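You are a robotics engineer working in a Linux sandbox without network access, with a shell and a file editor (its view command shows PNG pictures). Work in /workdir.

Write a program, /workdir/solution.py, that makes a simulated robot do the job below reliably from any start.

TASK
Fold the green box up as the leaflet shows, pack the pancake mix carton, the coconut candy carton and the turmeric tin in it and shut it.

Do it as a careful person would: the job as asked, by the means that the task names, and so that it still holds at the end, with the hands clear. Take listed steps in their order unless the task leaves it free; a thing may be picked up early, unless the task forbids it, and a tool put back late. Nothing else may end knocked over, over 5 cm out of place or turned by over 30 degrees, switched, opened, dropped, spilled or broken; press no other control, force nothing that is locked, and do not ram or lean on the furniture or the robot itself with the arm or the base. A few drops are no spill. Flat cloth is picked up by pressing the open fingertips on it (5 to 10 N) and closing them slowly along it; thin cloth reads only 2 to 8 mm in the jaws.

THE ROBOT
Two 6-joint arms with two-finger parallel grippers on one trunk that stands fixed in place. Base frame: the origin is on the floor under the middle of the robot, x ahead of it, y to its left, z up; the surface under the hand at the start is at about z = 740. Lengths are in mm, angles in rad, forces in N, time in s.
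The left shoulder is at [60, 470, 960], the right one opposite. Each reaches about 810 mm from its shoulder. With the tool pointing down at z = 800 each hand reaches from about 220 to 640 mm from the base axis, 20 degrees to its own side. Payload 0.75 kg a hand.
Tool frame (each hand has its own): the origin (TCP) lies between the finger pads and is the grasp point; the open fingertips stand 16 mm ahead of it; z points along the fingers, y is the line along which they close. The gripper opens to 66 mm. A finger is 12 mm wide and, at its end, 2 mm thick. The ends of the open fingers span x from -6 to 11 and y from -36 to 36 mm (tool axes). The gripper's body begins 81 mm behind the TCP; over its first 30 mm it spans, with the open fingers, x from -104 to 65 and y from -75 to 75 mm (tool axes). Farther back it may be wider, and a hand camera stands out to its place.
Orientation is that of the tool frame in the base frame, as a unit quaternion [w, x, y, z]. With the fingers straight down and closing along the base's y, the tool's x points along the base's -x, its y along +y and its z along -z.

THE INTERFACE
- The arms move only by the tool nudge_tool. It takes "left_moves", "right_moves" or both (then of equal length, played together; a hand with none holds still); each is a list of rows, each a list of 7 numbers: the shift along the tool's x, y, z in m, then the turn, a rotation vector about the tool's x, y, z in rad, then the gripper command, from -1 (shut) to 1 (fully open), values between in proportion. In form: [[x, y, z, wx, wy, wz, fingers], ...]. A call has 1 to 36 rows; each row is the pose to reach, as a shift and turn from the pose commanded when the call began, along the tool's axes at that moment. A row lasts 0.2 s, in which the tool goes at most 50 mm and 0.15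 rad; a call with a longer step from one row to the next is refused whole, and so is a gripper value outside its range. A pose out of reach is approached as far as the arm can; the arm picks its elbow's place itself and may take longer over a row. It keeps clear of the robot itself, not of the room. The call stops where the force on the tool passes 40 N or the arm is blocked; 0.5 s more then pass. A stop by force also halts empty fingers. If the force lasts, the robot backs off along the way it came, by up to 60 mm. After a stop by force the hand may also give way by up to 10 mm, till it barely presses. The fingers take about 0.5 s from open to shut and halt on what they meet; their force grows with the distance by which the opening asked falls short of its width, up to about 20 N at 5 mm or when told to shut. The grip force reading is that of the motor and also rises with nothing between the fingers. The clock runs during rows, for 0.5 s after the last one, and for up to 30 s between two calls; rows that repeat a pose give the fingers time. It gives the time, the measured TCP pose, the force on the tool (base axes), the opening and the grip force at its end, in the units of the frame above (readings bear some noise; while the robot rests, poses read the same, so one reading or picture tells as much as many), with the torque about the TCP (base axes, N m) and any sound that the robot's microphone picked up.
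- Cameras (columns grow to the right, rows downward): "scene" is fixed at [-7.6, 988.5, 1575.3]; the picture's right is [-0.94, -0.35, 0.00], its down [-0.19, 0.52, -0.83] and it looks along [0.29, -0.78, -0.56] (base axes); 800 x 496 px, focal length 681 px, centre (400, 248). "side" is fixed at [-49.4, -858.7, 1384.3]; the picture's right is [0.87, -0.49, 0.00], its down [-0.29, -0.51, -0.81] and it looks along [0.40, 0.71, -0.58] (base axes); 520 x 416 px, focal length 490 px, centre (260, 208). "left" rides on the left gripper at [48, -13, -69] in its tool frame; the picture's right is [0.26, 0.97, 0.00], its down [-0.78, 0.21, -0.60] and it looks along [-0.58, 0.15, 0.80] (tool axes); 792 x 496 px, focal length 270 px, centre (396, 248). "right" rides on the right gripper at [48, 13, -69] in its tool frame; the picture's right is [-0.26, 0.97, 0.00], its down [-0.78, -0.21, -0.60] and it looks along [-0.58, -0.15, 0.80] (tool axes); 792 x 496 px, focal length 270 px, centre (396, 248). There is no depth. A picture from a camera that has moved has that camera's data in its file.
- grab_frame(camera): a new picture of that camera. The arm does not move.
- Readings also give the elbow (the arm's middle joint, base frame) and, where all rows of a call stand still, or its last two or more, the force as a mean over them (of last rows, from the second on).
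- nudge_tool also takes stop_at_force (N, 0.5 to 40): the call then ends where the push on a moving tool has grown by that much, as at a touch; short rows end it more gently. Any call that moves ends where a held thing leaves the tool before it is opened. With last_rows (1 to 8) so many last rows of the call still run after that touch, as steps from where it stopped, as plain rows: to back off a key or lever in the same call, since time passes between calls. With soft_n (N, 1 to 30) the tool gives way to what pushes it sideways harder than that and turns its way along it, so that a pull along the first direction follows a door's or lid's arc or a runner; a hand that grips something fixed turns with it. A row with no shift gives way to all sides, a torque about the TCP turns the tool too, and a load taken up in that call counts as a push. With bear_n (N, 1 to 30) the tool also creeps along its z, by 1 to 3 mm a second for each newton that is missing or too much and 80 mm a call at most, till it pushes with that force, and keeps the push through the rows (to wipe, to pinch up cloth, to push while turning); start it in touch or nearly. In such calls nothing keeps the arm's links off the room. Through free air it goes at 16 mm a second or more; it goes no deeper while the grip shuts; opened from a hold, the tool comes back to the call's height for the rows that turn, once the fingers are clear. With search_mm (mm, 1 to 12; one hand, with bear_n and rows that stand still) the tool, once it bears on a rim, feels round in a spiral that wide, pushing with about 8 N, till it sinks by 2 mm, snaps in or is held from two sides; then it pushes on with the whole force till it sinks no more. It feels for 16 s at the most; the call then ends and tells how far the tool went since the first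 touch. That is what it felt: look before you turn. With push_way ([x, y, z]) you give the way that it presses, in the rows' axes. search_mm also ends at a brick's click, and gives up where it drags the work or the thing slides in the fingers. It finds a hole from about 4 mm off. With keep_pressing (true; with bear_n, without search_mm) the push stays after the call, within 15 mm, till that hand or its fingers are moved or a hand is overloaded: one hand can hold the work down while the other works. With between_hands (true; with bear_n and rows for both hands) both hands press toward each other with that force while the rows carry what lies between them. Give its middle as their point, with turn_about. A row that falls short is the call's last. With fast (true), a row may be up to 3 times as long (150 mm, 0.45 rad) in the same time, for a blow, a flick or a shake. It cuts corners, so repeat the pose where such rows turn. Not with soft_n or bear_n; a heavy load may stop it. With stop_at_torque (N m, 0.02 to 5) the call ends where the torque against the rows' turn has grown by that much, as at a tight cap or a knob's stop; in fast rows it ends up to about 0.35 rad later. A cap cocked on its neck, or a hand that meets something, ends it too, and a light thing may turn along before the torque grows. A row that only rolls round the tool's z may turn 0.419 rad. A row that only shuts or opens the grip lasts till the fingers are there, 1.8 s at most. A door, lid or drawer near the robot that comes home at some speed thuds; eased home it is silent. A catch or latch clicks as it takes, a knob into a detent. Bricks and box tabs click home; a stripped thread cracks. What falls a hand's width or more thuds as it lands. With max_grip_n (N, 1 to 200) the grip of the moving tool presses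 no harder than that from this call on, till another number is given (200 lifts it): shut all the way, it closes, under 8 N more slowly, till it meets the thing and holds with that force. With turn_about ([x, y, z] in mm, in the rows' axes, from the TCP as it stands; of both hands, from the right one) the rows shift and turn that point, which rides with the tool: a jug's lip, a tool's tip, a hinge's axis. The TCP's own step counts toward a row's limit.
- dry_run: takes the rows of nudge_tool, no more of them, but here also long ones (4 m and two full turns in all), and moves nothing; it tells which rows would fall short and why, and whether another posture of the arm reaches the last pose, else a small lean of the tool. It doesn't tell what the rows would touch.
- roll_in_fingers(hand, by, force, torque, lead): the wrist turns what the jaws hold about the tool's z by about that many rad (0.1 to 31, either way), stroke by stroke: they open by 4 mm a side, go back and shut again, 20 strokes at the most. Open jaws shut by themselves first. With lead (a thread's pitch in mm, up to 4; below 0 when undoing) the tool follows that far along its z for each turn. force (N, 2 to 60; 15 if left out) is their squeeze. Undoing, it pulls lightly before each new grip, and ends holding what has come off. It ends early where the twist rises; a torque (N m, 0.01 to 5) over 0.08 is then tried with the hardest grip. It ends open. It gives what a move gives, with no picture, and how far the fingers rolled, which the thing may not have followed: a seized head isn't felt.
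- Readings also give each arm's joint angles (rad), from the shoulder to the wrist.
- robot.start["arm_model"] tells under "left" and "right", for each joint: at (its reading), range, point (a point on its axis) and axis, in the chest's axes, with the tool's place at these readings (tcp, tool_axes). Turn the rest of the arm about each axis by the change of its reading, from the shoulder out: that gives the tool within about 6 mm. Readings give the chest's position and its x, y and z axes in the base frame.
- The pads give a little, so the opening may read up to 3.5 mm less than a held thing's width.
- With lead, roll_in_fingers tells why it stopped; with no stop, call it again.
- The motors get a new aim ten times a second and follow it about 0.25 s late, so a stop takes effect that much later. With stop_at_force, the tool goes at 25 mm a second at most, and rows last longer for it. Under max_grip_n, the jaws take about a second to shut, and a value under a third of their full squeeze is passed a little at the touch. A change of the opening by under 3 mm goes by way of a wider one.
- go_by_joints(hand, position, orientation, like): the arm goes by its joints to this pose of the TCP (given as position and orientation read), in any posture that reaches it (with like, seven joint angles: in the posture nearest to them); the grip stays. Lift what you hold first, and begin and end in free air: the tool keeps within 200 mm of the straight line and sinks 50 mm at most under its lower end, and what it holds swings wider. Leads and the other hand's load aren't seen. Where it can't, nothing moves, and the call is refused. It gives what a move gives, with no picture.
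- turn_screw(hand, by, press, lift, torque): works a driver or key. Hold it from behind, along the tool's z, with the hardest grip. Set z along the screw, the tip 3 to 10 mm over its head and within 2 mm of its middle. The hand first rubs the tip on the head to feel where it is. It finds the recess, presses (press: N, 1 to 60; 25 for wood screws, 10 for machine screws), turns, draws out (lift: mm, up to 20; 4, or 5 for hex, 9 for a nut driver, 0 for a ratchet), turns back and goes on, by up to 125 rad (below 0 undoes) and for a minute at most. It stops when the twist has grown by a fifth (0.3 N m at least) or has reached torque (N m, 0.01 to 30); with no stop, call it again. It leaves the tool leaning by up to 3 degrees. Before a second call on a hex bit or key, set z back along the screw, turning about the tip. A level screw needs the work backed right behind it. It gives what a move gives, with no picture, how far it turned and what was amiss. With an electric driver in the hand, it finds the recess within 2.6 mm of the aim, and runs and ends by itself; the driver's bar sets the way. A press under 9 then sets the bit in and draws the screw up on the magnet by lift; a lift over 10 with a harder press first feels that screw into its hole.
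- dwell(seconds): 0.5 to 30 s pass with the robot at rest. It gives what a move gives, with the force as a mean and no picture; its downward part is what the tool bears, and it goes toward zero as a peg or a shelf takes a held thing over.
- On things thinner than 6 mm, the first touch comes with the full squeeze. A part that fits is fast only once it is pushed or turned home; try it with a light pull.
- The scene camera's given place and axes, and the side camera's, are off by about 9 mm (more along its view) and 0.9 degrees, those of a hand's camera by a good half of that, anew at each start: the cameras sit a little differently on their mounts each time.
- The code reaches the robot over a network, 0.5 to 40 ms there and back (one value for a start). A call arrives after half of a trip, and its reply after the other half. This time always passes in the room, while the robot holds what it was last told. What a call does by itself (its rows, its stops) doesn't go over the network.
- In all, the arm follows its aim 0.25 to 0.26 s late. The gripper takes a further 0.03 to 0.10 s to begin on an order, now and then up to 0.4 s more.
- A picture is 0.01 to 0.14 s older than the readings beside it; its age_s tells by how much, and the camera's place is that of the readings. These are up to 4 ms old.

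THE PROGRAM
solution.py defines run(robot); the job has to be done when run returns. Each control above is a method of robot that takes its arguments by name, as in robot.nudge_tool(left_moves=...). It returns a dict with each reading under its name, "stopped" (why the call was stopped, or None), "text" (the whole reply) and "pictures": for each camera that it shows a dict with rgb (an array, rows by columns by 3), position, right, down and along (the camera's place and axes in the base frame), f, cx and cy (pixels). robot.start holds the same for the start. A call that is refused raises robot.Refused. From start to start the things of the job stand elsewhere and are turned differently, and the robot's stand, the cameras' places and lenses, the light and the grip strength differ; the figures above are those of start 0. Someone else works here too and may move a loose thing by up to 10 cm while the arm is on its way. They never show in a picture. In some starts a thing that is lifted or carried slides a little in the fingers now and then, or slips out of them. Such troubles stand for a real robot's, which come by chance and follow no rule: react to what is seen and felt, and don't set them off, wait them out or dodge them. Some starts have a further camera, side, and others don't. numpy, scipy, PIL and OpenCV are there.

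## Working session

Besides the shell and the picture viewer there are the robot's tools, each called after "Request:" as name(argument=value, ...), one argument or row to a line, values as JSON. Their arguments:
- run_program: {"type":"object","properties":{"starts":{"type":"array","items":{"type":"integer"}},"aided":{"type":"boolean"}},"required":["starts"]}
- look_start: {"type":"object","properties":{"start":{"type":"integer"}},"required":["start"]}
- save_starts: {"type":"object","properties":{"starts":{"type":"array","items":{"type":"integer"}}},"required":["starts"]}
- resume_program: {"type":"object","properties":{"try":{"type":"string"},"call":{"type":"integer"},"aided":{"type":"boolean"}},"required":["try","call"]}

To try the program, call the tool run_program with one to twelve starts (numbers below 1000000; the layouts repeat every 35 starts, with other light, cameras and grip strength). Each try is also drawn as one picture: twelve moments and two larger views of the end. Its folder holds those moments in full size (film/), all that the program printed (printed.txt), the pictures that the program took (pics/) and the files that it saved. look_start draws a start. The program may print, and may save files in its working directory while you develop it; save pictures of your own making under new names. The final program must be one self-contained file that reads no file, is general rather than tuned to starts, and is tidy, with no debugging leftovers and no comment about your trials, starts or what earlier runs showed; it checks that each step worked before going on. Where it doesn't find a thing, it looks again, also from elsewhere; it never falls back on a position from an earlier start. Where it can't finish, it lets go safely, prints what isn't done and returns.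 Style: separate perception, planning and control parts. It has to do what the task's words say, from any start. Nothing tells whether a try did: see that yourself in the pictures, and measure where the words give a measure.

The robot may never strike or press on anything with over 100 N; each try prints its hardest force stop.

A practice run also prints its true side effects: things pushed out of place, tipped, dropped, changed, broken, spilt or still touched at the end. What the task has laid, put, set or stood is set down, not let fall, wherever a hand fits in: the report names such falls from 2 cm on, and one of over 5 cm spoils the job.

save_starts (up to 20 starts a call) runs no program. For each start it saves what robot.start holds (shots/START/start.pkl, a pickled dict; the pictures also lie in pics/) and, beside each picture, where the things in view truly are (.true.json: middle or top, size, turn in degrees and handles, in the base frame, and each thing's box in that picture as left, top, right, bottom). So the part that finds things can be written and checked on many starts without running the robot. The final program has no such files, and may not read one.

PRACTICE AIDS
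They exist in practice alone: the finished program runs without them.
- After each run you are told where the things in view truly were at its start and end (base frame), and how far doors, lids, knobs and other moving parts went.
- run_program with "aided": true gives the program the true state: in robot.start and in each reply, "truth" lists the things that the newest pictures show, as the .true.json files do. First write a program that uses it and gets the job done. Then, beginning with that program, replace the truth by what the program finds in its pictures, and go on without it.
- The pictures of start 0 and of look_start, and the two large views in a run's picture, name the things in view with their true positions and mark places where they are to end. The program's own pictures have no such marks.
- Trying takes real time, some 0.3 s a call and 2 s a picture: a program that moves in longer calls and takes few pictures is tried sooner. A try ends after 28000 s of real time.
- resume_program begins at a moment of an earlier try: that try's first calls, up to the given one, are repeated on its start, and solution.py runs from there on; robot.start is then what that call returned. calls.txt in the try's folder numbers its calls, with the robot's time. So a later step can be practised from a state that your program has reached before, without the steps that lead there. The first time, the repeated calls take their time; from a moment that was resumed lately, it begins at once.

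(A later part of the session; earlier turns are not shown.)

Request:
run_program(
  starts=[72,79,76,71,80,85,90,95],
  aided=true,
)

```text
start 72: the program ran to its end; ended at 1227 s after 866 calls; force stops 0; side effects: none; picture: runs/073_start72/film.png
truly, at the start (base frame, mm): green box middle [452.0, 101.0, 741.0], turned 147.0 degrees; pancake mix carton middle [420.0, -397.0, 752.0], turned -48.0 degrees; green box inside top [451.0, 100.0, 743.0], turned 147.0 degrees; coconut candy carton middle [411.0, 419.0, 750.0], turned 164.0 degrees; turmeric tin middle [608.0, 330.0, 751.0], turned -38.0 degrees; green box lid middle [319.0, -100.0, 741.0], turned to -0.0 degrees (shut 90.0, open 0.0); green box back wall middle [384.0, -2.0, 741.0], turned to -0.0 degrees (shut 90.0, open 0.0); green box left lid wing middle [407.0, -163.0, 741.0], turned to 0.0 degrees (shut 90.0, open 0.0); green box right lid wing middle [227.0, -44.0, 741.0], turned to 0.0 degrees (shut 90.0, open 0.0); green box left back ear middle [483.0, -66.0, 741.0], turned to 0.0 degrees (shut 90.0, open 0.0); green box right front ear middle [421.0, 268.0, 741.0], turned to -0.0 degrees (shut 90.0, open 0.0); green box right back ear middle [286.0, 64.0, 741.0], turned to 0.0 degrees (shut 90.0, open 0.0); green box lid flap middle [256.0, -195.0, 741.0], turned to 0.0 degrees (shut 90.0, open 0.0); green box right side middle [354.0, 166.0, 741.0], turned to 0.0 degrees (shut 90.0, open 0.0); green box front wall middle [520.0, 204.0, 741.0], turned to -0.0 degrees (shut 90.0, open 0.0); green box wall top middle [537.0, 229.0, 741.0], turned to -0.0 degrees (shut 90.0, open 0.0)
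truly, at the end (base frame, mm): green box middle [388.0, 33.0, 741.0], turned 178.0 degrees; green box inside top [388.0, 31.0, 743.0], turned 178.0 degrees; green box wall top middle [392.0, 126.0, 794.0], turned to 90.6 degrees (shut 90.0, open 0.0); green box front wall middle [392.0, 129.0, 768.0], turned to 89.5 degrees (shut 90.0, open 0.0); green box inner wall middle [391.0, 122.0, 768.0], turned to 88.6 degrees (shut 90.0, open 0.0); green box back wall middle [385.0, -64.0, 768.0], turned to 89.1 degrees (shut 90.0, open 0.0); green box lid middle [388.0, 27.0, 791.0], turned to 92.9 degrees (shut 90.0, open 0.0); green box right side middle [297.0, 36.0, 768.0], turned to 89.6 degrees (shut 90.0, open 0.0); green box left lid wing middle [471.0, 27.0, 771.0], turned to 101.8 degrees (shut 90.0, open 0.0); green box left side middle [480.0, 29.0, 768.0], turned to 89.5 degrees (shut 90.0, open 0.0)
truly, parts that move: green box lid turns from 90 (shut) to 0 (open) degrees: -0 at the start, -0.3 to 92.9 on the way, 92.9 at the end; green box back wall turns from 90 (shut) to 0 (open) degrees: -0 at the start, -2 to 90.5 on the way, 89.1 at the end; green box left lid wing turns from 90 (shut) to 0 (open) degrees: 0 at the start, 0 to 172 on the way, 101.8 at the end; green box right lid wing turns from 90 (shut) to 0 (open) degrees: 0 at the start, 0 to 165 on the way, 97.4 at the end; green box left back ear turns from 90 (shut) to 0 (open) degrees: 0 at the start, -39.9 to 153.9 on the way, 89.6 at the end; green box right front ear turns from 90 (shut) to 0 (open) degrees: -0 at the start, -51.1 to 153 on the way, 89.6 at the end; green box right back ear turns from 90 (shut) to 0 (open) degrees: 0 at the start, -59.8 to 159.6 on the way, 90.2 at the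 end; green box lid flap turns from 90 (shut) to 0 (open) degrees: 0 at the start, -0.3 to 120 on the way, 87.1 at the end
END t1227 176 ['pancake mix carton', 'coconut candy carton', 'turmeric tin']

start 79: the program ran to its end; ended at 1106 s after 747 calls; force stops 0; side effects: none; picture: runs/073_start79/film.png
truly, at the start (base frame, mm): green box middle [332.0, 31.0, 741.0], turned 144.0 degrees; pancake mix carton middle [545.0, -431.0, 752.0], turned -118.0 degrees; green box inside top [331.0, 29.0, 743.0], turned 144.0 degrees; coconut candy carton middle [398.0, 324.0, 750.0], turned -102.0 degrees; turmeric tin middle [313.0, 377.0, 751.0], turned 150.0 degrees; green box left back ear middle [357.0, -138.0, 741.0], turned to 0.0 degrees (shut 90.0, open 0.0); green box back wall middle [260.0, -70.0, 741.0], turned to -0.0 degrees (shut 90.0, open 0.0); green box left side middle [428.0, -38.0, 741.0], turned to -0.0 degrees (shut 90.0, open 0.0); green box left lid wing middle [277.0, -231.0, 741.0], turned to 0.0 degrees (shut 90.0, open 0.0); green box lid middle [191.0, -166.0, 741.0], turned to -0.0 degrees (shut 90.0, open 0.0); green box right back ear middle [165.0, 0.0, 741.0], turned to 0.0 degrees (shut 90.0, open 0.0); green box right side middle [236.0, 99.0, 741.0], turned to 0.0 degrees (shut 90.0, open 0.0); green box left front ear middle [499.0, 62.0, 741.0], turned to -0.0 degrees (shut 90.0, open 0.0); green box front wall middle [403.0, 131.0, 741.0], turned to -0.0 degrees (shut 90.0, open 0.0); green box wall top middle [421.0, 155.0, 741.0], turned to -0.0 degrees (shut 90.0, open 0.0); green box right front ear middle [307.0, 199.0, 741.0], turned to -0.0 degrees (shut 90.0, open 0.0)
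truly, at the end (base frame, mm): green box middle [381.0, 32.0, 741.0], turned 177.0 degrees; green box inside top [381.0, 30.0, 743.0], turned 177.0 degrees; green box wall top middle [386.0, 126.0, 795.0], turned to 87.6 degrees (shut 90.0, open 0.0); green box front wall middle [387.0, 129.0, 768.0], turned to 89.5 degrees (shut 90.0, open 0.0); green box back wall middle [376.0, -65.0, 768.0], turned to 89.0 degrees (shut 90.0, open 0.0); green box left back ear middle [438.0, -65.0, 768.0], turned to 89.5 degrees (shut 90.0, open 0.0); green box lid middle [381.0, 26.0, 791.0], turned to 93.1 degrees (shut 90.0, open 0.0); green box right side middle [290.0, 37.0, 768.0], turned to 90.0 degrees (shut 90.0, open 0.0); green box left lid wing middle [463.0, 24.0, 771.0], turned to 101.6 degrees (shut 90.0, open 0.0); green box left side middle [473.0, 27.0, 768.0], turned to 89.5 degrees (shut 90.0, open 0.0)
truly, parts that move: green box left back ear turns from 90 (shut) to 0 (open) degrees: 0 at the start, -48 to 154.3 on the way, 89.5 at the end; green box back wall turns from 90 (shut) to 0 (open) degrees: -0 at the start, -2 to 90.5 on the way, 89 at the end; green box left side turns from 90 (shut) to 0 (open) degrees: -0 at the start, -0 to 154 on the way, 89.5 at the end; green box left lid wing turns from 90 (shut) to 0 (open) degrees: 0 at the start, -0.2 to 172 on the way, 101.6 at the end; green box lid turns from 90 (shut) to 0 (open) degrees: -0 at the start, -0.3 to 93.1 on the way, 93.1 at the end; green box right back ear turns from 90 (shut) to 0 (open) degrees: 0 at the start, -57.8 to 158.9 on the way, 90 at the end; green box right side turns from 90 (shut) to 0 (open) degrees: 0 at the start, 0 to 154.5 on the way, 90 at the end; green box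 left front ear turns from 90 (shut) to 0 (open) degrees: -0 at the start, -56.2 to 154.7 on the way, 89.6 at the end
END t1106 180 ['pancake mix carton', 'coconut candy carton', 'turmeric tin']

start 76: the program ran to its end; ended at 1162 s after 830 calls; force stops 0; side effects: none; picture: runs/073_start76/film.png
truly, at the start (base frame, mm): green box middle [475.0, -30.0, 741.0], turned 168.0 degrees; pancake mix carton middle [598.0, -497.0, 752.0], turned -169.0 degrees; green box inside top [474.0, -31.0, 743.0], turned 168.0 degrees; coconut candy carton middle [672.0, 263.0, 750.0], turned -105.0 degrees; turmeric tin middle [482.0, 308.0, 751.0], turned -50.0 degrees; green box right back ear middle [333.0, -124.0, 741.0], turned to 0.0 degrees (shut 90.0, open 0.0); green box right front ear middle [385.0, 115.0, 741.0], turned to -0.0 degrees (shut 90.0, open 0.0); green box back wall middle [449.0, -150.0, 741.0], turned to -0.0 degrees (shut 90.0, open 0.0); green box right lid wing middle [317.0, -246.0, 741.0], turned to 0.0 degrees (shut 90.0, open 0.0); green box right side middle [359.0, -4.0, 741.0], turned to -0.0 degrees (shut 90.0, open 0.0); green box lid middle [424.0, -265.0, 741.0], turned to 0.0 degrees (shut 90.0, open 0.0); green box front wall middle [501.0, 91.0, 741.0], turned to -0.0 degrees (shut 90.0, open 0.0); green box wall top middle [507.0, 120.0, 741.0], turned to -0.0 degrees (shut 90.0, open 0.0); green box inner wall middle [513.0, 149.0, 741.0], turned to -0.0 degrees (shut 90.0, open 0.0); green box left back ear middle [564.0, -174.0, 741.0], turned to 0.0 degrees (shut 90.0, open 0.0); green box left lid wing middle [528.0, -292.0, 741.0], turned to 0.0 degrees (shut 90.0, open 0.0)
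truly, at the end (base frame, mm): green box inside top [406.0, 31.0, 743.0], turned 178.0 degrees; green box wall top middle [409.0, 126.0, 795.0], turned to 86.7 degrees (shut 90.0, open 0.0); green box front wall middle [409.0, 129.0, 768.0], turned to 89.5 degrees (shut 90.0, open 0.0); green box inner wall middle [408.0, 122.0, 769.0], turned to 92.6 degrees (shut 90.0, open 0.0); green box back wall middle [402.0, -64.0, 768.0], turned to 89.8 degrees (shut 90.0, open 0.0); green box right side middle [314.0, 35.0, 768.0], turned to 89.7 degrees (shut 90.0, open 0.0); green box right lid wing middle [321.0, 33.0, 770.0], turned to 95.6 degrees (shut 90.0, open 0.0); green box lid middle [405.0, 27.0, 791.0], turned to 92.3 degrees (shut 90.0, open 0.0); green box left side middle [497.0, 29.0, 768.0], turned to 89.5 degrees (shut 90.0, open 0.0)
truly, parts that move: green box right back ear turns from 90 (shut) to 0 (open) degrees: 0 at the start, -55 to 155 on the way, 89.6 at the end; green box right front ear turns from 90 (shut) to 0 (open) degrees: -0 at the start, -50.7 to 153 on the way, 89.6 at the end; green box back wall turns from 90 (shut) to 0 (open) degrees: -0 at the start, -2.3 to 90.5 on the way, 89.8 at the end; green box right lid wing turns from 90 (shut) to 0 (open) degrees: 0 at the start, 0 to 163 on the way, 95.6 at the end; green box right side turns from 90 (shut) to 0 (open) degrees: -0 at the start, -2 to 153.7 on the way, 89.7 at the end; green box lid turns from 90 (shut) to 0 (open) degrees: 0 at the start, -0.3 to 92.3 on the way, 92.3 at the end; green box front wall turns from 90 (shut) to 0 (open) degrees: -0 at the start, -0.1 to 90.5 on the way, 89.5 at the end; green box wall top turns from 90 (shut) to 0 (open) degrees: -0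 at the start, -0 to 97.1 on the way, 86.7 at the end
END t1162 179 ['pancake mix carton', 'coconut candy carton', 'turmeric tin']

start 71: the program ran to its end; ended at 1358 s after 999 calls; force stops 0; side effects: none; picture: runs/073_start71/film.png
truly, at the start (base frame, mm): green box middle [449.0, 106.0, 741.0], turned 178.0 degrees; pancake mix carton middle [502.0, -442.0, 752.0], turned 96.0 degrees; green box inside top [449.0, 104.0, 743.0], turned 178.0 degrees; coconut candy carton middle [494.0, 388.0, 750.0], turned -168.0 degrees; turmeric tin middle [654.0, 269.0, 751.0], turned -119.0 degrees; green box right lid wing middle [331.0, -134.0, 741.0], turned to 0.0 degrees (shut 90.0, open 0.0); green box right back ear middle [326.0, -11.0, 741.0], turned to 0.0 degrees (shut 90.0, open 0.0); green box lid middle [439.0, -135.0, 741.0], turned to 0.0 degrees (shut 90.0, open 0.0); green box inner wall middle [456.0, 289.0, 741.0], turned to -0.0 degrees (shut 90.0, open 0.0); green box wall top middle [455.0, 259.0, 741.0], turned to -0.0 degrees (shut 90.0, open 0.0); green box back wall middle [444.0, -17.0, 741.0], turned to -0.0 degrees (shut 90.0, open 0.0); green box front wall middle [454.0, 229.0, 741.0], turned to -0.0 degrees (shut 90.0, open 0.0); green box right front ear middle [336.0, 234.0, 741.0], turned to -0.0 degrees (shut 90.0, open 0.0); green box lid flap middle [434.0, -248.0, 741.0], turned to 0.0 degrees (shut 90.0, open 0.0); green box left front ear middle [572.0, 224.0, 741.0], turned to -0.0 degrees (shut 90.0, open 0.0); green box right side middle [331.0, 111.0, 741.0], turned to 0.0 degrees (shut 90.0, open 0.0)
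truly, at the end (base frame, mm): green box middle [387.0, 51.0, 741.0], turned 178.0 degrees; green box lid flap middle [390.0, 150.0, 808.0], turned to 49.2 degrees (shut 90.0, open 0.0); green box front wall middle [390.0, 148.0, 768.0], turned to 89.5 degrees (shut 90.0, open 0.0); green box inner wall middle [390.0, 141.0, 769.0], turned to 93.4 degrees (shut 90.0, open 0.0); green box right lid wing middle [302.0, 52.0, 789.0], turned to 94.1 degrees (shut 90.0, open 0.0); green box lid middle [387.0, 42.0, 809.0], turned to 84.2 degrees (shut 90.0, open 0.0); green box right side middle [295.0, 54.0, 768.0], turned to 89.2 degrees (shut 90.0, open 0.0); green box back wall middle [384.0, -47.0, 768.0], turned to 86.9 degrees (shut 90.0, open 0.0); green box left lid wing middle [470.0, 47.0, 789.0], turned to 100.5 degrees (shut 90.0, open 0.0); green box left side middle [478.0, 49.0, 768.0], turned to 91.4 degrees (shut 90.0, open 0.0)
truly, parts that move: green box right lid wing turns from 90 (shut) to 0 (open) degrees: 0 at the start, 0 to 160.9 on the way, 94.1 at the end; green box right back ear turns from 90 (shut) to 0 (open) degrees: 0 at the start, -55.7 to 158.6 on the way, 89.5 at the end; green box lid turns from 90 (shut) to 0 (open) degrees: 0 at the start, -0.3 to 115.7 on the way, 84.2 at the end; green box inner wall turns from 90 (shut) to 0 (open) degrees: -0 at the start, -0 to 110.5 on the way, 93.4 at the end; green box wall top turns from 90 (shut) to 0 (open) degrees: -0 at the start, -0 to 97.5 on the way, 85.8 at the end; green box back wall turns from 90 (shut) to 0 (open) degrees: -0 at the start, -1.9 to 90.6 on the way, 86.9 at the end; green box front wall turns from 90 (shut) to 0 (open) degrees: -0 at the start, -0.1 to 90.5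 on the way, 89.5 at the end; green box right front ear turns from 90 (shut) to 0 (open) degrees: -0 at the start, -49.9 to 153.9 on the way, 89.6 at the end
END t1358 170 ['pancake mix carton', 'coconut candy carton', 'turmeric tin']

start 80: the program ran to its end; ended at 933 s after 606 calls; force stops 3, the hardest at 49 N; side effects: none; picture: runs/073_start80/film.png
truly, at the start (base frame, mm): green box middle [437.0, 30.0, 741.0], turned -170.0 degrees; pancake mix carton middle [394.0, -430.0, 752.0], turned 175.0 degrees; green box inside top [438.0, 29.0, 743.0], turned -170.0 degrees; coconut candy carton middle [400.0, 307.0, 750.0], turned 4.0 degrees; turmeric tin middle [397.0, 486.0, 751.0], turned -83.0 degrees; green box right back ear middle [342.0, -110.0, 741.0], turned to 0.0 degrees (shut 90.0, open 0.0); green box right side middle [321.0, 10.0, 741.0], turned to 0.0 degrees (shut 90.0, open 0.0); green box back wall middle [458.0, -91.0, 741.0], turned to -0.0 degrees (shut 90.0, open 0.0); green box right lid wing middle [372.0, -229.0, 741.0], turned to 0.0 degrees (shut 90.0, open 0.0); green box lid middle [478.0, -208.0, 741.0], turned to 0.0 degrees (shut 90.0, open 0.0); green box inner wall middle [407.0, 210.0, 741.0], turned to -0.0 degrees (shut 90.0, open 0.0); green box wall top middle [412.0, 181.0, 741.0], turned to -0.0 degrees (shut 90.0, open 0.0); green box right front ear middle [300.0, 131.0, 741.0], turned to -0.0 degrees (shut 90.0, open 0.0); green box front wall middle [417.0, 152.0, 741.0], turned to -0.0 degrees (shut 90.0, open 0.0); green box left back ear middle [574.0, -71.0, 741.0], turned to 0.0 degrees (shut 90.0, open 0.0); green box left side middle [554.0, 50.0, 741.0], turned to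 0.0 degrees (shut 90.0, open 0.0)
truly, at the end (base frame, mm): green box middle [397.0, 5.0, 741.0], turned 173.0 degrees; pancake mix carton middle [394.0, -430.0, 752.0], turned 175.0 degrees; green box inside top [397.0, 3.0, 743.0], turned 173.0 degrees; coconut candy carton middle [304.0, 397.0, 750.0], turned 0.0 degrees; turmeric tin middle [397.0, 486.0, 751.0], turned -83.0 degrees; green box lid flap middle [353.0, -347.0, 742.0], turned to 0.0 degrees (shut 90.0, open 0.0); green box lid middle [367.0, -235.0, 742.0], turned to -0.0 degrees (shut 90.0, open 0.0); green box right lid wing middle [259.0, -225.0, 742.0], turned to 0.1 degrees (shut 90.0, open 0.0); green box left lid wing middle [473.0, -252.0, 742.0], turned to 0.1 degrees (shut 90.0, open 0.0); green box wall top middle [415.0, 140.0, 780.0], turned to 46.7 degrees (shut 90.0, open 0.0); green box inner wall middle [412.0, 118.0, 797.0], turned to 60.4 degrees (shut 90.0, open 0.0); green box right front ear middle [348.0, 106.0, 768.0], turned to 87.1 degrees (shut 90.0, open 0.0); green box front wall middle [412.0, 120.0, 759.0], turned to 41.3 degrees (shut 90.0, open 0.0); green box back wall middle [382.0, -118.0, 742.0], turned to 0.0 degrees (shut 90.0, open 0.0); green box right back ear middle [324.0, -81.0, 768.0], turned to 88.7 degrees (shut 90.0, open 0.0); green box left back ear middle [452.0, -96.0, 772.0], turned to 89.9 degrees (shut 90.0, open 0.0)
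truly, parts that move: green box right back ear turns from 90 (shut) to 0 (open) degrees: 0 at the start, -52.9 to 156.5 on the way, 88.7 at the end; green box right side turns from 90 (shut) to 0 (open) degrees: 0 at the start, 0 to 153.1 on the way, 90.5 at the end; green box back wall turns from 90 (shut) to 0 (open) degrees: -0 at the start, -0 to 0.3 on the way, 0 at the end; green box right lid wing turns from 90 (shut) to 0 (open) degrees: 0 at the start, 0 to 0.1 on the way, 0.1 at the end; green box lid turns from 90 (shut) to 0 (open) degrees: 0 at the start, -0.3 to 0 on the way, -0 at the end; green box inner wall turns from 90 (shut) to 0 (open) degrees: -0 at the start, -0.1 to 121.8 on the way, 60.4 at the end; green box wall top turns from 90 (shut) to 0 (open) degrees: -0 at the start, -0 to 80 on the way, 46.7 at the end; green box right front ear turns from 90 (shut) to 0 (open) degrees: -0 at the start, -49.4 to 153.4 on the way, 87.1 at the end
END t933 0 []

start 85: the program ran to its end; ended at 545 s after 345 calls; force stops 0; side effects: none; picture: runs/073_start85/film.png
truly, at the start (base frame, mm): green box middle [404.0, -29.0, 741.0], turned 164.0 degrees; pancake mix carton middle [464.0, -496.0, 752.0], turned 85.0 degrees; green box inside top [404.0, -31.0, 743.0], turned 164.0 degrees; coconut candy carton middle [496.0, 276.0, 750.0], turned -161.0 degrees; turmeric tin middle [359.0, 295.0, 751.0], turned -76.0 degrees; green box back wall middle [370.0, -148.0, 741.0], turned to -0.0 degrees (shut 90.0, open 0.0); green box right front ear middle [324.0, 121.0, 741.0], turned to -0.0 degrees (shut 90.0, open 0.0); green box inner wall middle [454.0, 146.0, 741.0], turned to -0.0 degrees (shut 90.0, open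 0.0); green box wall top middle [446.0, 118.0, 741.0], turned to -0.0 degrees (shut 90.0, open 0.0); green box front wall middle [438.0, 89.0, 741.0], turned to -0.0 degrees (shut 90.0, open 0.0); green box left back ear middle [484.0, -179.0, 741.0], turned to 0.0 degrees (shut 90.0, open 0.0); green box lid middle [338.0, -261.0, 741.0], turned to 0.0 degrees (shut 90.0, open 0.0); green box right back ear middle [257.0, -115.0, 741.0], turned to 0.0 degrees (shut 90.0, open 0.0); green box left side middle [518.0, -62.0, 741.0], turned to 0.0 degrees (shut 90.0, open 0.0); green box left lid wing middle [441.0, -294.0, 741.0], turned to 0.0 degrees (shut 90.0, open 0.0); green box right side middle [290.0, 3.0, 741.0], turned to 0.0 degrees (shut 90.0, open 0.0)
truly, at the end (base frame, mm): green box middle [373.0, 6.0, 741.0], turned 178.0 degrees; pancake mix carton middle [464.0, -496.0, 752.0], turned 85.0 degrees; green box inside top [373.0, 5.0, 743.0], turned 178.0 degrees; coconut candy carton middle [552.0, 396.0, 750.0], turned 180.0 degrees; turmeric tin middle [308.0, 399.0, 751.0], turned -76.0 degrees; green box left front ear middle [445.0, 94.0, 774.0], turned to 96.6 degrees (shut 90.0, open 0.0); green box back wall middle [370.0, -117.0, 741.0], turned to -0.0 degrees (shut 90.0, open 0.0); green box front wall middle [377.0, 130.0, 742.0], turned to 0.0 degrees (shut 90.0, open 0.0); green box left side middle [471.0, 4.0, 768.0], turned to 77.1 degrees (shut 90.0, open 0.0); green box right back ear middle [263.0, -109.0, 768.0], turned to -31.3 degrees (shut 90.0, open 0.0); green box right side middle [281.0, 9.0, 768.0], turned to 89.6 degrees (shut 90.0, open 0.0); green box wall top middle [377.0, 159.0, 742.0], turned to 0.4 degrees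 (shut 90.0, open 0.0); green box left back ear middle [476.0, -118.0, 765.0], turned to -18.7 degrees (shut 90.0, open 0.0); green box right front ear middle [313.0, 103.0, 768.0], turned to 86.5 degrees (shut 90.0, open 0.0); green box inner wall middle [378.0, 189.0, 742.0], turned to -0.0 degrees (shut 90.0, open 0.0); green box lid middle [366.0, -235.0, 741.0], turned to 0.0 degrees (shut 90.0, open 0.0)
truly, parts that move: green box back wall turns from 90 (shut) to 0 (open) degrees: -0 at the start, -0 to 0.3 on the way, -0 at the end; green box right front ear turns from 90 (shut) to 0 (open) degrees: -0 at the start, -53.4 to 153.4 on the way, 86.5 at the end; green box inner wall turns from 90 (shut) to 0 (open) degrees: -0 at the start, -0 to -0 on the way, -0 at the end; green box wall top turns from 90 (shut) to 0 (open) degrees: -0 at the start, -0 to 0.5 on the way, 0.4 at the end; green box front wall turns from 90 (shut) to 0 (open) degrees: -0 at the start, -0.1 to 0.7 on the way, 0 at the end; green box left back ear turns from 90 (shut) to 0 (open) degrees: 0 at the start, -49.2 to 66 on the way, -18.7 at the end; green box lid turns from 90 (shut) to 0 (open) degrees: 0 at the start, -0.3 to 0 on the way, 0 at the end; green box right back ear turns from 90 (shut) to 0 (open) degrees: 0 at the start, -58.9 to 0.2 on the way, -31.3 at the end
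END t545 0 []

start 90: the program ran to its end; ended at 1007 s after 671 calls; force stops 1, the hardest at 40 N; side effects: none; picture: runs/073_start90/film.png
truly, at the start (base frame, mm): green box middle [425.0, 4.0, 741.0], turned 149.0 degrees; pancake mix carton middle [398.0, -441.0, 752.0], turned 137.0 degrees; green box inside top [424.0, 3.0, 743.0], turned 149.0 degrees; coconut candy carton middle [481.0, 448.0, 750.0], turned -55.0 degrees; turmeric tin middle [324.0, 377.0, 751.0], turned 142.0 degrees; green box right front ear middle [387.0, 170.0, 741.0], turned to -0.0 degrees (shut 90.0, open 0.0); green box inner wall middle [519.0, 160.0, 741.0], turned to -0.0 degrees (shut 90.0, open 0.0); green box wall top middle [504.0, 135.0, 741.0], turned to -0.0 degrees (shut 90.0, open 0.0); green box front wall middle [488.0, 110.0, 741.0], turned to -0.0 degrees (shut 90.0, open 0.0); green box right back ear middle [260.0, -39.0, 741.0], turned to 0.0 degrees (shut 90.0, open 0.0); green box right side middle [323.0, 66.0, 741.0], turned to 0.0 degrees (shut 90.0, open 0.0); green box back wall middle [361.0, -101.0, 741.0], turned to -0.0 degrees (shut 90.0, open 0.0); green box right lid wing middle [205.0, -149.0, 741.0], turned to 0.0 degrees (shut 90.0, open 0.0); green box lid middle [299.0, -202.0, 741.0], turned to 0.0 degrees (shut 90.0, open 0.0); green box left back ear middle [462.0, -162.0, 741.0], turned to 0.0 degrees (shut 90.0, open 0.0); green box left front ear middle [589.0, 48.0, 741.0], turned to -0.0 degrees (shut 90.0, open 0.0)
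truly, at the end (base frame, mm): green box middle [392.0, 8.0, 741.0], turned 177.0 degrees; pancake mix carton middle [398.0, -441.0, 752.0], turned 137.0 degrees; green box inside top [392.0, 7.0, 743.0], turned 177.0 degrees; coconut candy carton middle [481.0, 448.0, 750.0], turned -55.0 degrees; green box left front ear middle [468.0, 95.0, 775.0], turned to 94.7 degrees (shut 90.0, open 0.0); green box back wall middle [385.0, -115.0, 741.0], turned to 0.0 degrees (shut 90.0, open 0.0); green box right back ear middle [278.0, -103.0, 768.0], turned to -32.1 degrees (shut 90.0, open 0.0); green box front wall middle [400.0, 131.0, 742.0], turned to 0.0 degrees (shut 90.0, open 0.0); green box right side middle [301.0, 14.0, 768.0], turned to 89.8 degrees (shut 90.0, open 0.0); green box left back ear middle [491.0, -119.0, 765.0], turned to -16.1 degrees (shut 90.0, open 0.0); green box left side middle [491.0, 2.0, 767.0], turned to 74.3 degrees (shut 90.0, open 0.0); green box wall top middle [402.0, 161.0, 742.0], turned to 0.7 degrees (shut 90.0, open 0.0); green box right front ear middle [336.0, 107.0, 768.0], turned to 86.5 degrees (shut 90.0, open 0.0); green box inner wall middle [403.0, 191.0, 742.0], turned to -0.1 degrees (shut 90.0, open 0.0); green box lid middle [378.0, -233.0, 741.0], turned to -0.0 degrees (shut 90.0, open 0.0); green box right lid wing middle [270.0, -230.0, 742.0], turned to 0.3 degrees (shut 90.0, open 0.0)
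truly, parts that move: green box right front ear turns from 90 (shut) to 0 (open) degrees: -0 at the start, -49.5 to 153.4 on the way, 86.5 at the end; green box inner wall turns from 90 (shut) to 0 (open) degrees: -0 at the start, -0.1 to -0 on the way, -0.1 at the end; green box wall top turns from 90 (shut) to 0 (open) degrees: -0 at the start, -0 to 0.8 on the way, 0.7 at the end; green box front wall turns from 90 (shut) to 0 (open) degrees: -0 at the start, -0.1 to 1.1 on the way, 0 at the end; green box right back ear turns from 90 (shut) to 0 (open) degrees: 0 at the start, -58.9 to 0.3 on the way, -32.1 at the end; green box right side turns from 90 (shut) to 0 (open) degrees: 0 at the start, -0.1 to 154.8 on the way, 89.8 at the end; green box back wall turns from 90 (shut) to 0 (open) degrees: -0 at the start, -0 to 1.4 on the way, 0 at the end; green box right lid wing turns from 90 (shut) to 0 (open) degrees: 0 at the start, 0 to 0.3 on the way, 0.3 at the end
END t1007 0 []

start 95: the program ran to its end; ended at 1121 s after 784 calls; force stops 0; side effects: none; picture: runs/073_start95/film.png
truly, at the start (base frame, mm): green box middle [373.0, -59.0, 741.0], turned 165.0 degrees; pancake mix carton middle [462.0, -484.0, 752.0], turned -158.0 degrees; green box inside top [372.0, -60.0, 743.0], turned 165.0 degrees; coconut candy carton middle [448.0, 234.0, 750.0], turned 4.0 degrees; turmeric tin middle [314.0, 267.0, 751.0], turned -145.0 degrees; green box right front ear middle [292.0, 91.0, 741.0], turned to -0.0 degrees (shut 90.0, open 0.0); green box wall top middle [413.0, 89.0, 741.0], turned to -0.0 degrees (shut 90.0, open 0.0); green box front wall middle [406.0, 60.0, 741.0], turned to -0.0 degrees (shut 90.0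, open 0.0); green box inner wall middle [421.0, 117.0, 741.0], turned to -0.0 degrees (shut 90.0, open 0.0); green box back wall middle [340.0, -178.0, 741.0], turned to -0.0 degrees (shut 90.0, open 0.0); green box right back ear middle [226.0, -145.0, 741.0], turned to 0.0 degrees (shut 90.0, open 0.0); green box right side middle [259.0, -27.0, 741.0], turned to 0.0 degrees (shut 90.0, open 0.0); green box left back ear middle [454.0, -208.0, 741.0], turned to 0.0 degrees (shut 90.0, open 0.0); green box lid middle [308.0, -291.0, 741.0], turned to 0.0 degrees (shut 90.0, open 0.0); green box left side middle [486.0, -90.0, 741.0], turned to 0.0 degrees (shut 90.0, open 0.0); green box left front ear middle [519.0, 28.0, 741.0], turned to -0.0 degrees (shut 90.0, open 0.0)
truly, at the end (base frame, mm): green box inside top [395.0, 31.0, 743.0], turned 180.0 degrees; green box wall top middle [395.0, 126.0, 795.0], turned to 90.1 degrees (shut 90.0, open 0.0); green box front wall middle [395.0, 130.0, 768.0], turned to 89.5 degrees (shut 90.0, open 0.0); green box inner wall middle [395.0, 122.0, 768.0], turned to 89.1 degrees (shut 90.0, open 0.0); green box lid flap middle [395.0, 118.0, 766.0], turned to 85.8 degrees (shut 90.0, open 0.0); green box back wall middle [395.0, -65.0, 768.0], turned to 88.0 degrees (shut 90.0, open 0.0); green box lid middle [395.0, 26.0, 791.0], turned to 94.1 degrees (shut 90.0, open 0.0); green box right side middle [303.0, 33.0, 768.0], turned to 89.7 degrees (shut 90.0, open 0.0); green box right lid wing middle [310.0, 29.0, 770.0], turned to 95.8 degrees (shut 90.0, open 0.0); green box left lid wing middle [478.0, 28.0, 771.0], turned to 101.8 degrees (shut 90.0, open 0.0); green box left side middle [487.0, 32.0, 768.0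], turned to 89.6 degrees (shut 90.0, open 0.0)
truly, parts that move: green box right front ear turns from 90 (shut) to 0 (open) degrees: -0 at the start, -51.9 to 154.2 on the way, 89.6 at the end; green box wall top turns from 90 (shut) to 0 (open) degrees: -0 at the start, -0 to 97.5 on the way, 90.1 at the end; green box front wall turns from 90 (shut) to 0 (open) degrees: -0 at the start, -0.1 to 90.5 on the way, 89.5 at the end; green box inner wall turns from 90 (shut) to 0 (open) degrees: -0 at the start, -0 to 109.4 on the way, 89.1 at the end; green box back wall turns from 90 (shut) to 0 (open) degrees: -0 at the start, -2.1 to 90.5 on the way, 88 at the end; green box right back ear turns from 90 (shut) to 0 (open) degrees: 0 at the start, -55.1 to 154.7 on the way, 89.5 at the end; green box right side turns from 90 (shut) to 0 (open) degrees: 0 at the start, 0 to 153.8 on the way, 89.7 at the end; green box left back ear turns from 90 (shut) to 0 (open) degrees: 0 at the start, -50.9 to 152.3 on the way, 89.5 at the end
END t1121 179 ['pancake mix carton', 'coconut candy carton', 'turmeric tin']
```

```bash
cd /workdir; for s in 85 90; do echo "### $s"; grep -v "plan \|misfit\|found\|spot\|carried\|lifted\|File\|\^\^\|~~" runs/073_start$s/log.txt | cut -c1-170 | sed -n '1,200p' | awk '/== far side/{p=1} p' | head -100; done
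```

```text
### 85
== far side right -76 30 1 pin [-90.   1.   1.] [ 0.62 -0.41 -0.67]
  SEE k6  [ 1.5 -0.5] 0.1 
  caught [398.   7.] 170  tip [48.6  0.4] w16 [8. 4.] [ 0.  1. 21.]
  levered [391.   8.] 167 front=1 fs=16 fbe=44 tip [41.9 32.5] w12 [10. -2.] [-1.  0. 21.]
  SEE k7  [0.7 1.2] 0.1 fs 0:+1 fbe 16:+0
  caught [394.   6.] 168 fs=4 fbe=3 tip [48.9  0.2] w32 [3. 9.] [ 1.  0. 22.]
  levered [389.   8.] 166 fs=39 fbe=66 tip [18.7 54.1] w30 [8. 0.] [-1.  1. 21.]
  SEE k8  [-0.3  0.8] 0.1 fs 16:+5 fbe 32:+1
  deep [386.   8.] 165 front=1 fs=21 fbe=32 tip [47.3  9.1] w22 [9. 2.] [-0. -1. 22.]
  raised [384.   8.] 165 front=1 fs=80 fbe=32 tip [ 7.4 43. ] w2 [8. 0.] [-0.  1. 21.]
  SEE k9  [-0.1  0.5] -0.2 fs 80:+2
  swept [384.   8.] 165 front=1 fs=90 fbe=-40 tip [12.9 40.3] w48 [-0.  4.] [ 1.  0. 23.]
  back [384.   8.] 165 front=1 fs=84 fbe=-8 tip [ 4.6 33.9] w48 [ 4. -3.] [-1.  0. 22.]
over tip [-24.6  32.4] r,u 40.7 -0.5 F [ 7. -2.] ang 127.9 [0. 1.]
down tip [-32.7  25.3] r,u 41.3 -1.0 F [7. 9.] ang 143.6 [0. 1.]
down tip [-35.2  21.7] r,u 41.3 -0.9 F [ 8. 12.] ang 149.6 [0. 1.]
down tip [-36.3  19.5] r,u 41.2 -1.1 F [ 8. 14.] ang 153.4 [0. 1.]
down tip [-36.5  19.1] r,u 41.2 -1.1 F [ 7. 22.] ang 153.9 [0. 1.]
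down tip [-36.4  18.8] r,u 41.0 -1.1 F [ 8. 25.] ang 154.2 [-0.  2.]
down tip [-36.6  19. ] r,u 41.2 -1.1 F [ 8. 24.] ang 154.2 [-0.  2.]
down tip [-36.8  18.7] r,u 41.3 -1.0 F [ 8. 27.] ang 154.4 [-0.  2.]
down tip [-36.9  18.8] r,u 41.4 -1.0 F [ 8. 27.] ang 154.4 [-0.  2.]
held tip [-36.   18.8] r,u 40.5 -1.3 F [ 9. 23.] ang 154.3 [-1.  2.]
done tip [15.3 79.3] r,u 78.7 -18.5 F [-0. -2.] ang 92.3 [-1.  2.]
  SEE k10  [-0.7  1.4] -0.3 fs 92:+6
STATE t239 [383.   9.] 165 {'fs': 98, 'ffe': -24, 'fbe': -24}
  SEE k11  [0.8 1.2] -0.6 
STATE t260 [389.  17.] 171 {'fs': 98, 'ffe': -24, 'fbe': -24}
== near side left -76 30 1 pin [-120.    1.    1.] [ 0.09  0.64 -0.77]
  SEE k12  [1. 1.] -0.7 
  caught [391.  19.] 172 fs=92 ffe=-32 fbe=-19 tip [49.6 -0.6] w54 [11. 18.] [ 2.  1. 21.]
  levered [394.  17.] 171 ns=10 nfe=38 fs=92 ffe=-32 fbe=-19 tip [47. 27.] w44 [12.  0.] [ 3.  1. 22.]
  SEE k13  [1.2 0.6] -0.4 ns -0:-2 nfe 14:-0
  caught [394.  17.] 171 nfe=13 fs=92 ffe=-32 fbe=-19 tip [49.7 -1. ] w52 [11. 17.] [ 1. -3. 21.]
  levered [396.  16.] 171 ns=50 nfe=67 fs=92 ffe=-32 fbe=-19 tip [14.6 49.4] w36 [ 4. -2.] [ 0. -4. 22.]
  SEE k14  [1.1 1.3] -0.1 ns 21:-1 nfe 33:+0
  deep [398.  15.] 172 ns=23 nfe=33 fs=92 ffe=-32 fbe=-19 tip [47.4  8. ] w39 [8. 3.] [ 3. -2. 22.]
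  raised [398.  15.] 172 ns=84 nfe=33 fs=92 ffe=-32 fbe=-19 tip [ 6.  41.9] w12 [ 5. -5.] [ 4. -0. 22.]
  SEE k15  [0.8 1.1] -0.7 ns 86:+2
  swept [398.  15.] 172 ns=91 nfe=-36 fs=92 ffe=-32 fbe=-19 tip [13.2 39.5] w48 [-1. -1.] [ 2. -2. 21.]
  back [398.  15.] 172 ns=89 nfe=-6 fs=92 ffe=-32 fbe=-19 tip [ 2.5 33.4] w48 [5. 2.] [ 3. -2. 22.]
over tip [-26.1  30.5] r,u 40.1 -1.3 F [7. 3.] ang 132.4 [ 0. -0.]
down tip [-33.4  23.6] r,u 40.9 -0.9 F [ 7. 10.] ang 146.0 [ 0. -0.]
down tip [-36.8  18.1] r,u 41.0 -0.5 F [12. 12.] ang 154.6 [ 0. -0.]
held tip [-37.3  17.9] r,u 41.4 -0.4 F [13. 13.] ang 154.9 [ 0. -0.]
done tip [11.6 76.7] r,u 76.4 -13.5 F [ 1. -2.] ang 91.4 [ 0. -0.]
  SEE k16  [-0.8  0.9] -0.4 ns 91:-3
STATE t392 [399.  14.] 172 {'ns': 89, 'nfe': -24, 'nbe': -24, 'fs': 98, 'ffe': -24, 'fbe': -24}
  SEE k17  [1.4 0.5] -0.1 
STATE t410 [386.   8.] 178 {'ns': 89, 'nfe': -24, 'nbe': -24, 'fs': 98, 'ffe': -24, 'fbe': -24}
  SEE k18  [0.1 0.8] -0.2 nfe -23:+0
near front ear (6, -1) pushed 153.0 93.0 [ 2.9 -3.3  8.7] 2.7 (np.float64(3.4559093771947387), np.float64(0.009603538400740819))
  SEE k19  [2.7 0.6] -0.2 nfe 87:+2
  SEE k20  [ 0.6 -0.4] -0.2 ffe -32:-1
far front ear (6, -1) pushed 154.0 88.0 [-6.   6.1  2.1] 2.5 (np.float64(3.134208738201256), np.float64(0.004248887659588902))
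  SEE k21 BAD [0.2 0.6] 0.2 ffe 87:-40
STATE t477 [386.   8.] 178 {'ns': 89, 'nfe': 88, 'nbe': -24, 'fs': 98, 'ffe': 47, 'fbe': -24}
  SEE k22 BAD [0.4 0.3] 0.3 ffe 87:-40
far front ear (6, -1) pushed 166.0 81.0 [-2.9  2.6  1.3] 0.0 (np.float64(4.804567822225341), np.float64(0.012432044583049676))
  SEE k23 BAD [-0.2  0.9] 0.2 ~fs 81:+17 ffe 97:-49
STATE t510 [385.   6.] 178 {'ns': 89, 'nfe': 88, 'nbe': -24, 'fs': 98, 'ffe': 47, 'fbe': -24}
  SEE k24 BAD [1.3 0.7] 0.2 ~fs 81:+17 ffe 97:-49
far front ear (6, -1) pushed 158.0 76.0 [-4.4  3.9  2.1] 0.0 (np.float64(2.466049325103471), np.float64(0.010662150589977043))
  SEE k25 BAD [-0.3  1.1] 0.2 ~fs 77:+21 ffe 97:-49
STATE t542 [385.   6.] 178 {'ns': 89, 'nfe': 88, 'nbe': -24, 'fs': 98, 'ffe': 47, 'fbe': -24}
Traceback (most recent call last):
<run_path>.Failed: folding the front ears did not work

Stopped, since folding the front ears did not work. Not done: folding the tray, creasing the lid, packing the goods, shutting the box.
END t545 0 []
### 90
== far side right -76 30 1 pin [-90.   1.   1.] [ 0.62 -0.41 -0.67]
  SEE k6  [-0.2  0.1] 0.7 
  caught [405.  10.] 163 top=1 tip [51.6  2.2] w16 [6. 7.] [-0.  1. 18.]
  levered [393.  15.] 159 fbe=4 tip [29.8 31.6] w0 [ 3. -2.] [-1.  0. 17.]
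  SEE k7  [-1.7  0.9] 0.4 fs 0:+6 fbe 4:-2
  caught [393.  15.] 159 fs=1 fbe=1 tip [50.7  2. ] w19 [7. 7.] [-0.  0. 21.]
  levered [389.  17.] 156 fs=16 fbe=43 tip [44.3 32.1] w19 [ 7. -2.] [ 0.  1. 20.]
  SEE k8  [-0.6  1.5] 0.7 fs 1:+6 fbe 17:-4
  deep [389.  17.] 156 fbe=17 tip [26.1  7.5] w0 [-1.  2.] [ 0.  0. 22.]
  raised [389.  17.] 156 fbe=17 tip [-8.4 47.2] w0 [ 3. -2.] [ 0. -0. 22.]
  SEE k9  [-0.2  1. ] 0.4 fs 0:-1
  SEE k10  [-0.2  0.7] 0.7 fs 0:+4
  caught [389.  17.] 156 fbe=2 tip [50.7  1.9] w19 [5. 7.] [-0.  1. 21.]
  levered [385.  18.] 153 fs=5 fbe=21 tip [ 1.3 51.1] w0 [ 1. -2.] [ 0.  0. 22.]
  SEE k11  [-1.4  0.5] 0.9 fs 5:+5 fbe 21:-3
  deep [384.  19.] 153 fs=9 fbe=21 tip [52.   6.5] w23 [6. 0.] [-2.  1. 21.]
  raised [380.  20.] 152 fs=81 fbe=21 tip [ 9.4 46.9] w2 [ 6. -0.] [-0. -0. 20.]
  SEE k12  [-1.3  0.8] 0.7 fs 81:+3
  swept [380.  20.] 152 fs=86 fbe=-45 tip [18.2 45.1] w50 [1. 5.] [-0.  0. 22.]
  back [380.  20.] 152 fs=83 fbe=-17 tip [ 8.5 39.2] w49 [ 4. -1.] [-0.  0. 21.]
over tip [-23.   34.1] r,u 41.0 -3.6 F [5. 3.] ang 128.9 [-2. -0.]
down tip [-24.3  30.3] r,u 38.6 -3.6 F [ 9. 12.] ang 134.1 [-2. -0.]
down tip [-23.6  28. ] r,u 36.4 -3.5 F [12. 17.] ang 135.6 [-2. -0.]
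down tip [-23.7  27.7] r,u 36.3 -3.3 F [12. 21.] ang 135.6 [-2. -0.]
down tip [-23.5  27.4] r,u 35.9 -3.6 F [13. 22.] ang 136.2 [-2. -0.]
down tip [-23.7  27.4] r,u 36.1 -3.4 F [15. 22.] ang 136.2 [-2. -0.]
down tip [-23.5  27.4] r,u 35.9 -3.5 F [15. 25.] ang 136.2 [-2. -0.]
down tip [-23.8  27.5] r,u 36.2 -3.5 F [15. 24.] ang 136.3 [-2. -0.]
down tip [-23.8  27.4] r,u 36.2 -3.4 F [14. 24.] ang 136.3 [-2. -0.]
over tip [-26.3  33.1] r,u 42.1 -3.7 F [3. 3.] ang 133.5 [-2. -0.]
down tip [-25.1  29.1] r,u 38.3 -3.4 F [ 7. 10.] ang 136.0 [-2. -0.]
down tip [-24.1  28.6] r,u 37.2 -3.4 F [10. 20.] ang 135.3 [-2. -0.]
down tip [-23.5  28.8] r,u 37.0 -3.7 F [10. 23.] ang 135.0 [-2. -0.]
down tip [-23.7  28.8] r,u 37.1 -3.5 F [11. 24.] ang 134.9 [-2. -0.]
down tip [-23.6  28.8] r,u 37.1 -3.6 F [12. 26.] ang 134.9 [-2. -0.]
down tip [-23.6  28.8] r,u 37.1 -3.6 F [14. 24.] ang 134.9 [-2. -0.]
down tip [-23.6  28.8] r,u 37.1 -3.6 F [13. 25.] ang 134.9 [-2. -0.]
down tip [-23.9  28.9] r,u 37.3 -3.4 F [13. 25.] ang 134.9 [-2. -0.]
over tip [-26.3  33.2] r,u 42.2 -3.5 F [3. 3.] ang 133.1 [-2. -0.]
down tip [-24.6  28.6] r,u 37.6 -3.3 F [ 8. 10.] ang 135.8 [-2. -0.]
down tip [-23.3  27. ] r,u 35.5 -3.3 F [10. 18.] ang 136.1 [-2. -0.]
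down tip [-22.9  27. ] r,u 35.3 -3.4 F [12. 21.] ang 135.8 [-2. -0.]
down tip [-22.9  27.1] r,u 35.3 -3.4 F [11. 23.] ang 135.7 [-2. -0.]
down tip [-22.4  26.8] r,u 34.8 -3.5 F [13. 25.] ang 135.7 [-3.  1.]
down tip [-22.4  27. ] r,u 34.9 -3.7 F [14. 26.] ang 135.8 [-3.  1.]
down tip [-22.6  27. ] r,u 35.0 -3.6 F [13. 25.] ang 135.8 [-3.  1.]
down tip [-22.5  27. ] r,u 35.0 -3.6 F [14. 24.] ang 135.8 [-3.  1.]
held tip [-22.5  27. ] r,u 34.9 -3.6 F [14. 24.] ang 135.8 [-3.  1.]
done tip [17.8 78.4] r,u 80.2 -5.3 F [-0. -1.] ang 81.0 [-3.  1.]
  SEE k13 BAD [0.5 1.5] 0.7 fs 81:+17 ~ffe -1:-23
STATE t327 [379.  20.] 152 {'fs': 98, 'ffe': -24, 'fbe': -24}
  SEE k14  [-0.3  2.1] 0.2 ~fs 81:+17 ~ffe -1:-23
STATE t347 [403.  13.] 166 {'fs': 98, 'ffe': -24, 'fbe': -24}
  SEE k15  [-0.4  1.3] 0.4 ~fs 81:+17 ~ffe -1:-23
STATE t357 [400.  13.] 167 {'fs': 98, 'ffe': -24, 'fbe': -24}
== near side left -76 30 1 pin [-120.    1.    1.] [ 0.11  0.63 -0.77]
  SEE k16  [0.7 0.7] 0.2 ~fs 81:+17 ~ffe -1:-23
  caught [400.  16.] 167 fs=81 ffe=-1 fbe=-17 tip [20.6  3.7] w0 [-0.  1.] [ 1.  1. 19.]
  levered [400.  16.] 167 fs=81 ffe=-1 fbe=-17 tip [10.4 36.3] w0 [ 1. -2.] [ 2.  2. 19.]
  SEE k17  [-0.1  0.3] 0.2 ns 0:-1 nfe 0:-0 ~fs 81:+17 ~ffe -1:-23
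  caught [400.  15.] 167 fs=81 ffe=-1 fbe=-17 tip [51.8 -0.9] w57 [11. 18.] [ 2. -0. 21.]
  levered [403.  13.] 167 ns=11 nfe=38 fs=81 ffe=-1 fbe=-17 tip [47.7 26.7] w47 [12. -1.] [ 2.  0. 19.]
  SEE k18  [-0.4  0.3] 0.4 ns -0:-2 nfe 13:-1 ~fs 80:+17 ~ffe -1:-23
  caught [403.  12.] 167 nfe=13 fs=80 ffe=-1 fbe=-17 tip [51.2 -0.7] w58 [13. 21.] [ 2. -0. 21.]
  levered [404.  12.] 167 ns=53 nfe=68 fs=80 ffe=-1 fbe=-17 tip [12.3 50.7] w36 [4. 0.] [ 1. -2. 22.]
  SEE k19 BAD [-6.4  0.8] -1.4 ns 23:-23 nfe 35:+1 ~fs 80:+17 ~ffe -1:-23
  caught [404.  12.] 167 ns=22 nfe=33 fs=80 ffe=-1 fbe=-17 tip [31.4 -0.5] w39 [4. 7.] [ 2. -2. 21.]
stopped: stopped in row 14 (left hand): the held thing left the tool; the commanded pose is now the measured one [array([1.6, 0.4, 0.8]), array([-3. , -3. ,  3.4])]
  levered [403.  12.] 168 ns=18 nfe=79 fs=80 ffe=-1 fbe=-17 tip [-17.   50.8] w6 [ 1. -0.] [-2. -6. 23.]
  SEE k20 BAD [-13.6   2.3] -2.9 ns 18:-21 nfe 39:-15 ~fs 80:+17 ~ffe -1:-23
  caught [404.  13.] 168 ns=20 nfe=42 fs=80 ffe=-1 fbe=-17 tip [17.   0.3] w29 [-3.  0.] [-1. -3. 22.]
stopped: stopped in row 15 (left hand): the held thing left the tool; the commanded pose is now the measured one [array([ 1.1, -0.4,  0.3]), array([-3.2, -3.6,  4. ])]
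  levered [402.  14.] 168 front=1 ns=22 nfe=41 fs=80 ffe=-1 fbe=-17 tip [-28.8  49.3] w0 [ 1. -2.] [ 0. -1. 20.]
  SEE k21 BAD [-14.7   1.8] -3.0 ns 22:-24 nfe 41:-12 ~fs 80:+17 ~ffe -1:-23
  caught [402.  14.] 168 front=1 ns=22 nfe=43 fs=80 ffe=-1 fbe=-17 tip [13.3 -0.2] w28 [1. 2.] [-1. -4. 21.]
stopped: stopped in row 15 (left hand): the held thing left the tool; the commanded pose is now the measured one [array([ 1.8, -0.8,  0.4]), array([-2.7, -3.1,  4.5])]
  levered [402.  14.] 168 front=1 ns=21 nfe=42 fs=80 ffe=-1 fbe=-17 tip [-29.   49.3] w0 [ 1. -2.] [ 1.  3. 19.]
  SEE k22 BAD [-14.2   2.1] -2.7 ns 21:-24 nfe 42:-9 ~fs 80:+18 ~ffe -1:-23
  caught [402.  14.] 168 front=1 ns=21 nfe=43 fs=80 ffe=-1 fbe=-17 tip [14.2 -0.4] w28 [-0.  0.] [-0. -1. 21.]
stopped: stopped in row 11 (left hand): the held thing left the tool; the commanded pose is now the measured one [array([ 1. , -0.2,  0.9]), array([-3. , -4.3,  4.6])]
  levered [401.  14.] 168 front=1 ns=19 nfe=42 fs=80 ffe=-1 fbe=-17 tip [-30.8  46.7] w0 [ 1. -1.] [ 3.  3. 19.]
  SEE k23 BAD [-15.3   3.7] -2.3 ns 19:-21 nfe 42:-14 ~fs 80:+18 ~ffe -1:-23
  caught [401.  13.] 168 front=1 ns=20 nfe=45 fs=80 ffe=-1 fbe=-17 tip [11.2 -0.1] w25 [1. 1.] [ 2.  2. 22.]
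  levered [401.  13.] 168 front=1 ns=20 nfe=42 fs=80 ffe=-1 fbe=-17 tip [-31.3  51.4] w0 [ 1. -1.] [ 2.  3. 22.]
  SEE k24 BAD [-13.9   2.1] -2.3 ns 20:-22 nfe 42:-12 ~fs 80:+18 ~ffe -1:-23
  caught [407.   8.] 171 ns=20 nfe=9 fs=80 ffe=-1 fbe=-17 tip [38.8 -0.8] w65 [11. 15.] [ 2. -1. 23.]
  levered [407.   8.] 171 ns=24 nfe=73 fs=80 ffe=-1 fbe=-17 tip [-11.5  51.2] w37 [ 1. -2.] [ 1. -3. 25.]
  SEE k25 BAD [-13.1   2.6] -2.8 ns 23:-23 nfe 32:-20 ~fs 80:+18 ~ffe -1:-23
  caught [407.   8.] 171 ns=24 nfe=41 fs=80 ffe=-1 fbe=-17 tip [13.5 -0.3] w28 [0. 2.] [ 1. -3. 23.]
  levered [404.  12.] 170 front=1 back=1 ns=34 nfe=64 fs=80 ffe=-1 fbe=-16 tip [-2.9 31.5] w28 [  8. -12.] [-1. -5. 29.]
  SEE k26 BAD [-13.7   3.9] -2.8 ns 23:-26 nfe 35:-4 ~fs 80:+18 ~ffe -1:-23
  SEE k27 BAD [-8.1  1.4] -1.4 ns 23:-21 nfe 35:+25 nbe -0:-0 ~fs 80:+18 ~ffe -1:-23
STATE t674 [412.   8.] 169 {'ns': 2, 'nfe': 60, 'fs': 98, 'ffe': -24, 'fbe': -24}
  SEE k28  [-0.9  1.7] -0.0 ~ns 23:-21 ~nfe 35:+25 ~fs 80:+18 ~ffe -1:-23
STATE t691 [388.  13.] 172 {'ns': 2, 'nfe': 60, 'fs': 98, 'ffe': -24, 'fbe': -24}
== near side left -76 30 1 pin [-120.    1.    1.] [ 0.1   0.64 -0.77]
  SEE k29  [-3.1  0.6] -0.3 ~ns 23:-21 ~nfe 35:+25 ~fs 80:+18 ~ffe -1:-23
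  caught [387.  15.] 172 ns=16 nfe=30 fs=80 ffe=-1 fbe=-16 fw=1 tip [37.6 -0.7] w44 [3. 6.] [-1. -4. 19.]
  levered [389.  15.] 173 ns=44 nfe=63 fs=80 ffe=-1 fbe=-16 fw=1 tip [ 7.8 41.4] w34 [ 3. -7.] [ 1. -2. 17.]
stopped: stopped in row 1 (right hand): the force on the tool passed its limit at 40 N (the readings are from after the stop); the commanded pose is now the measured one 
```

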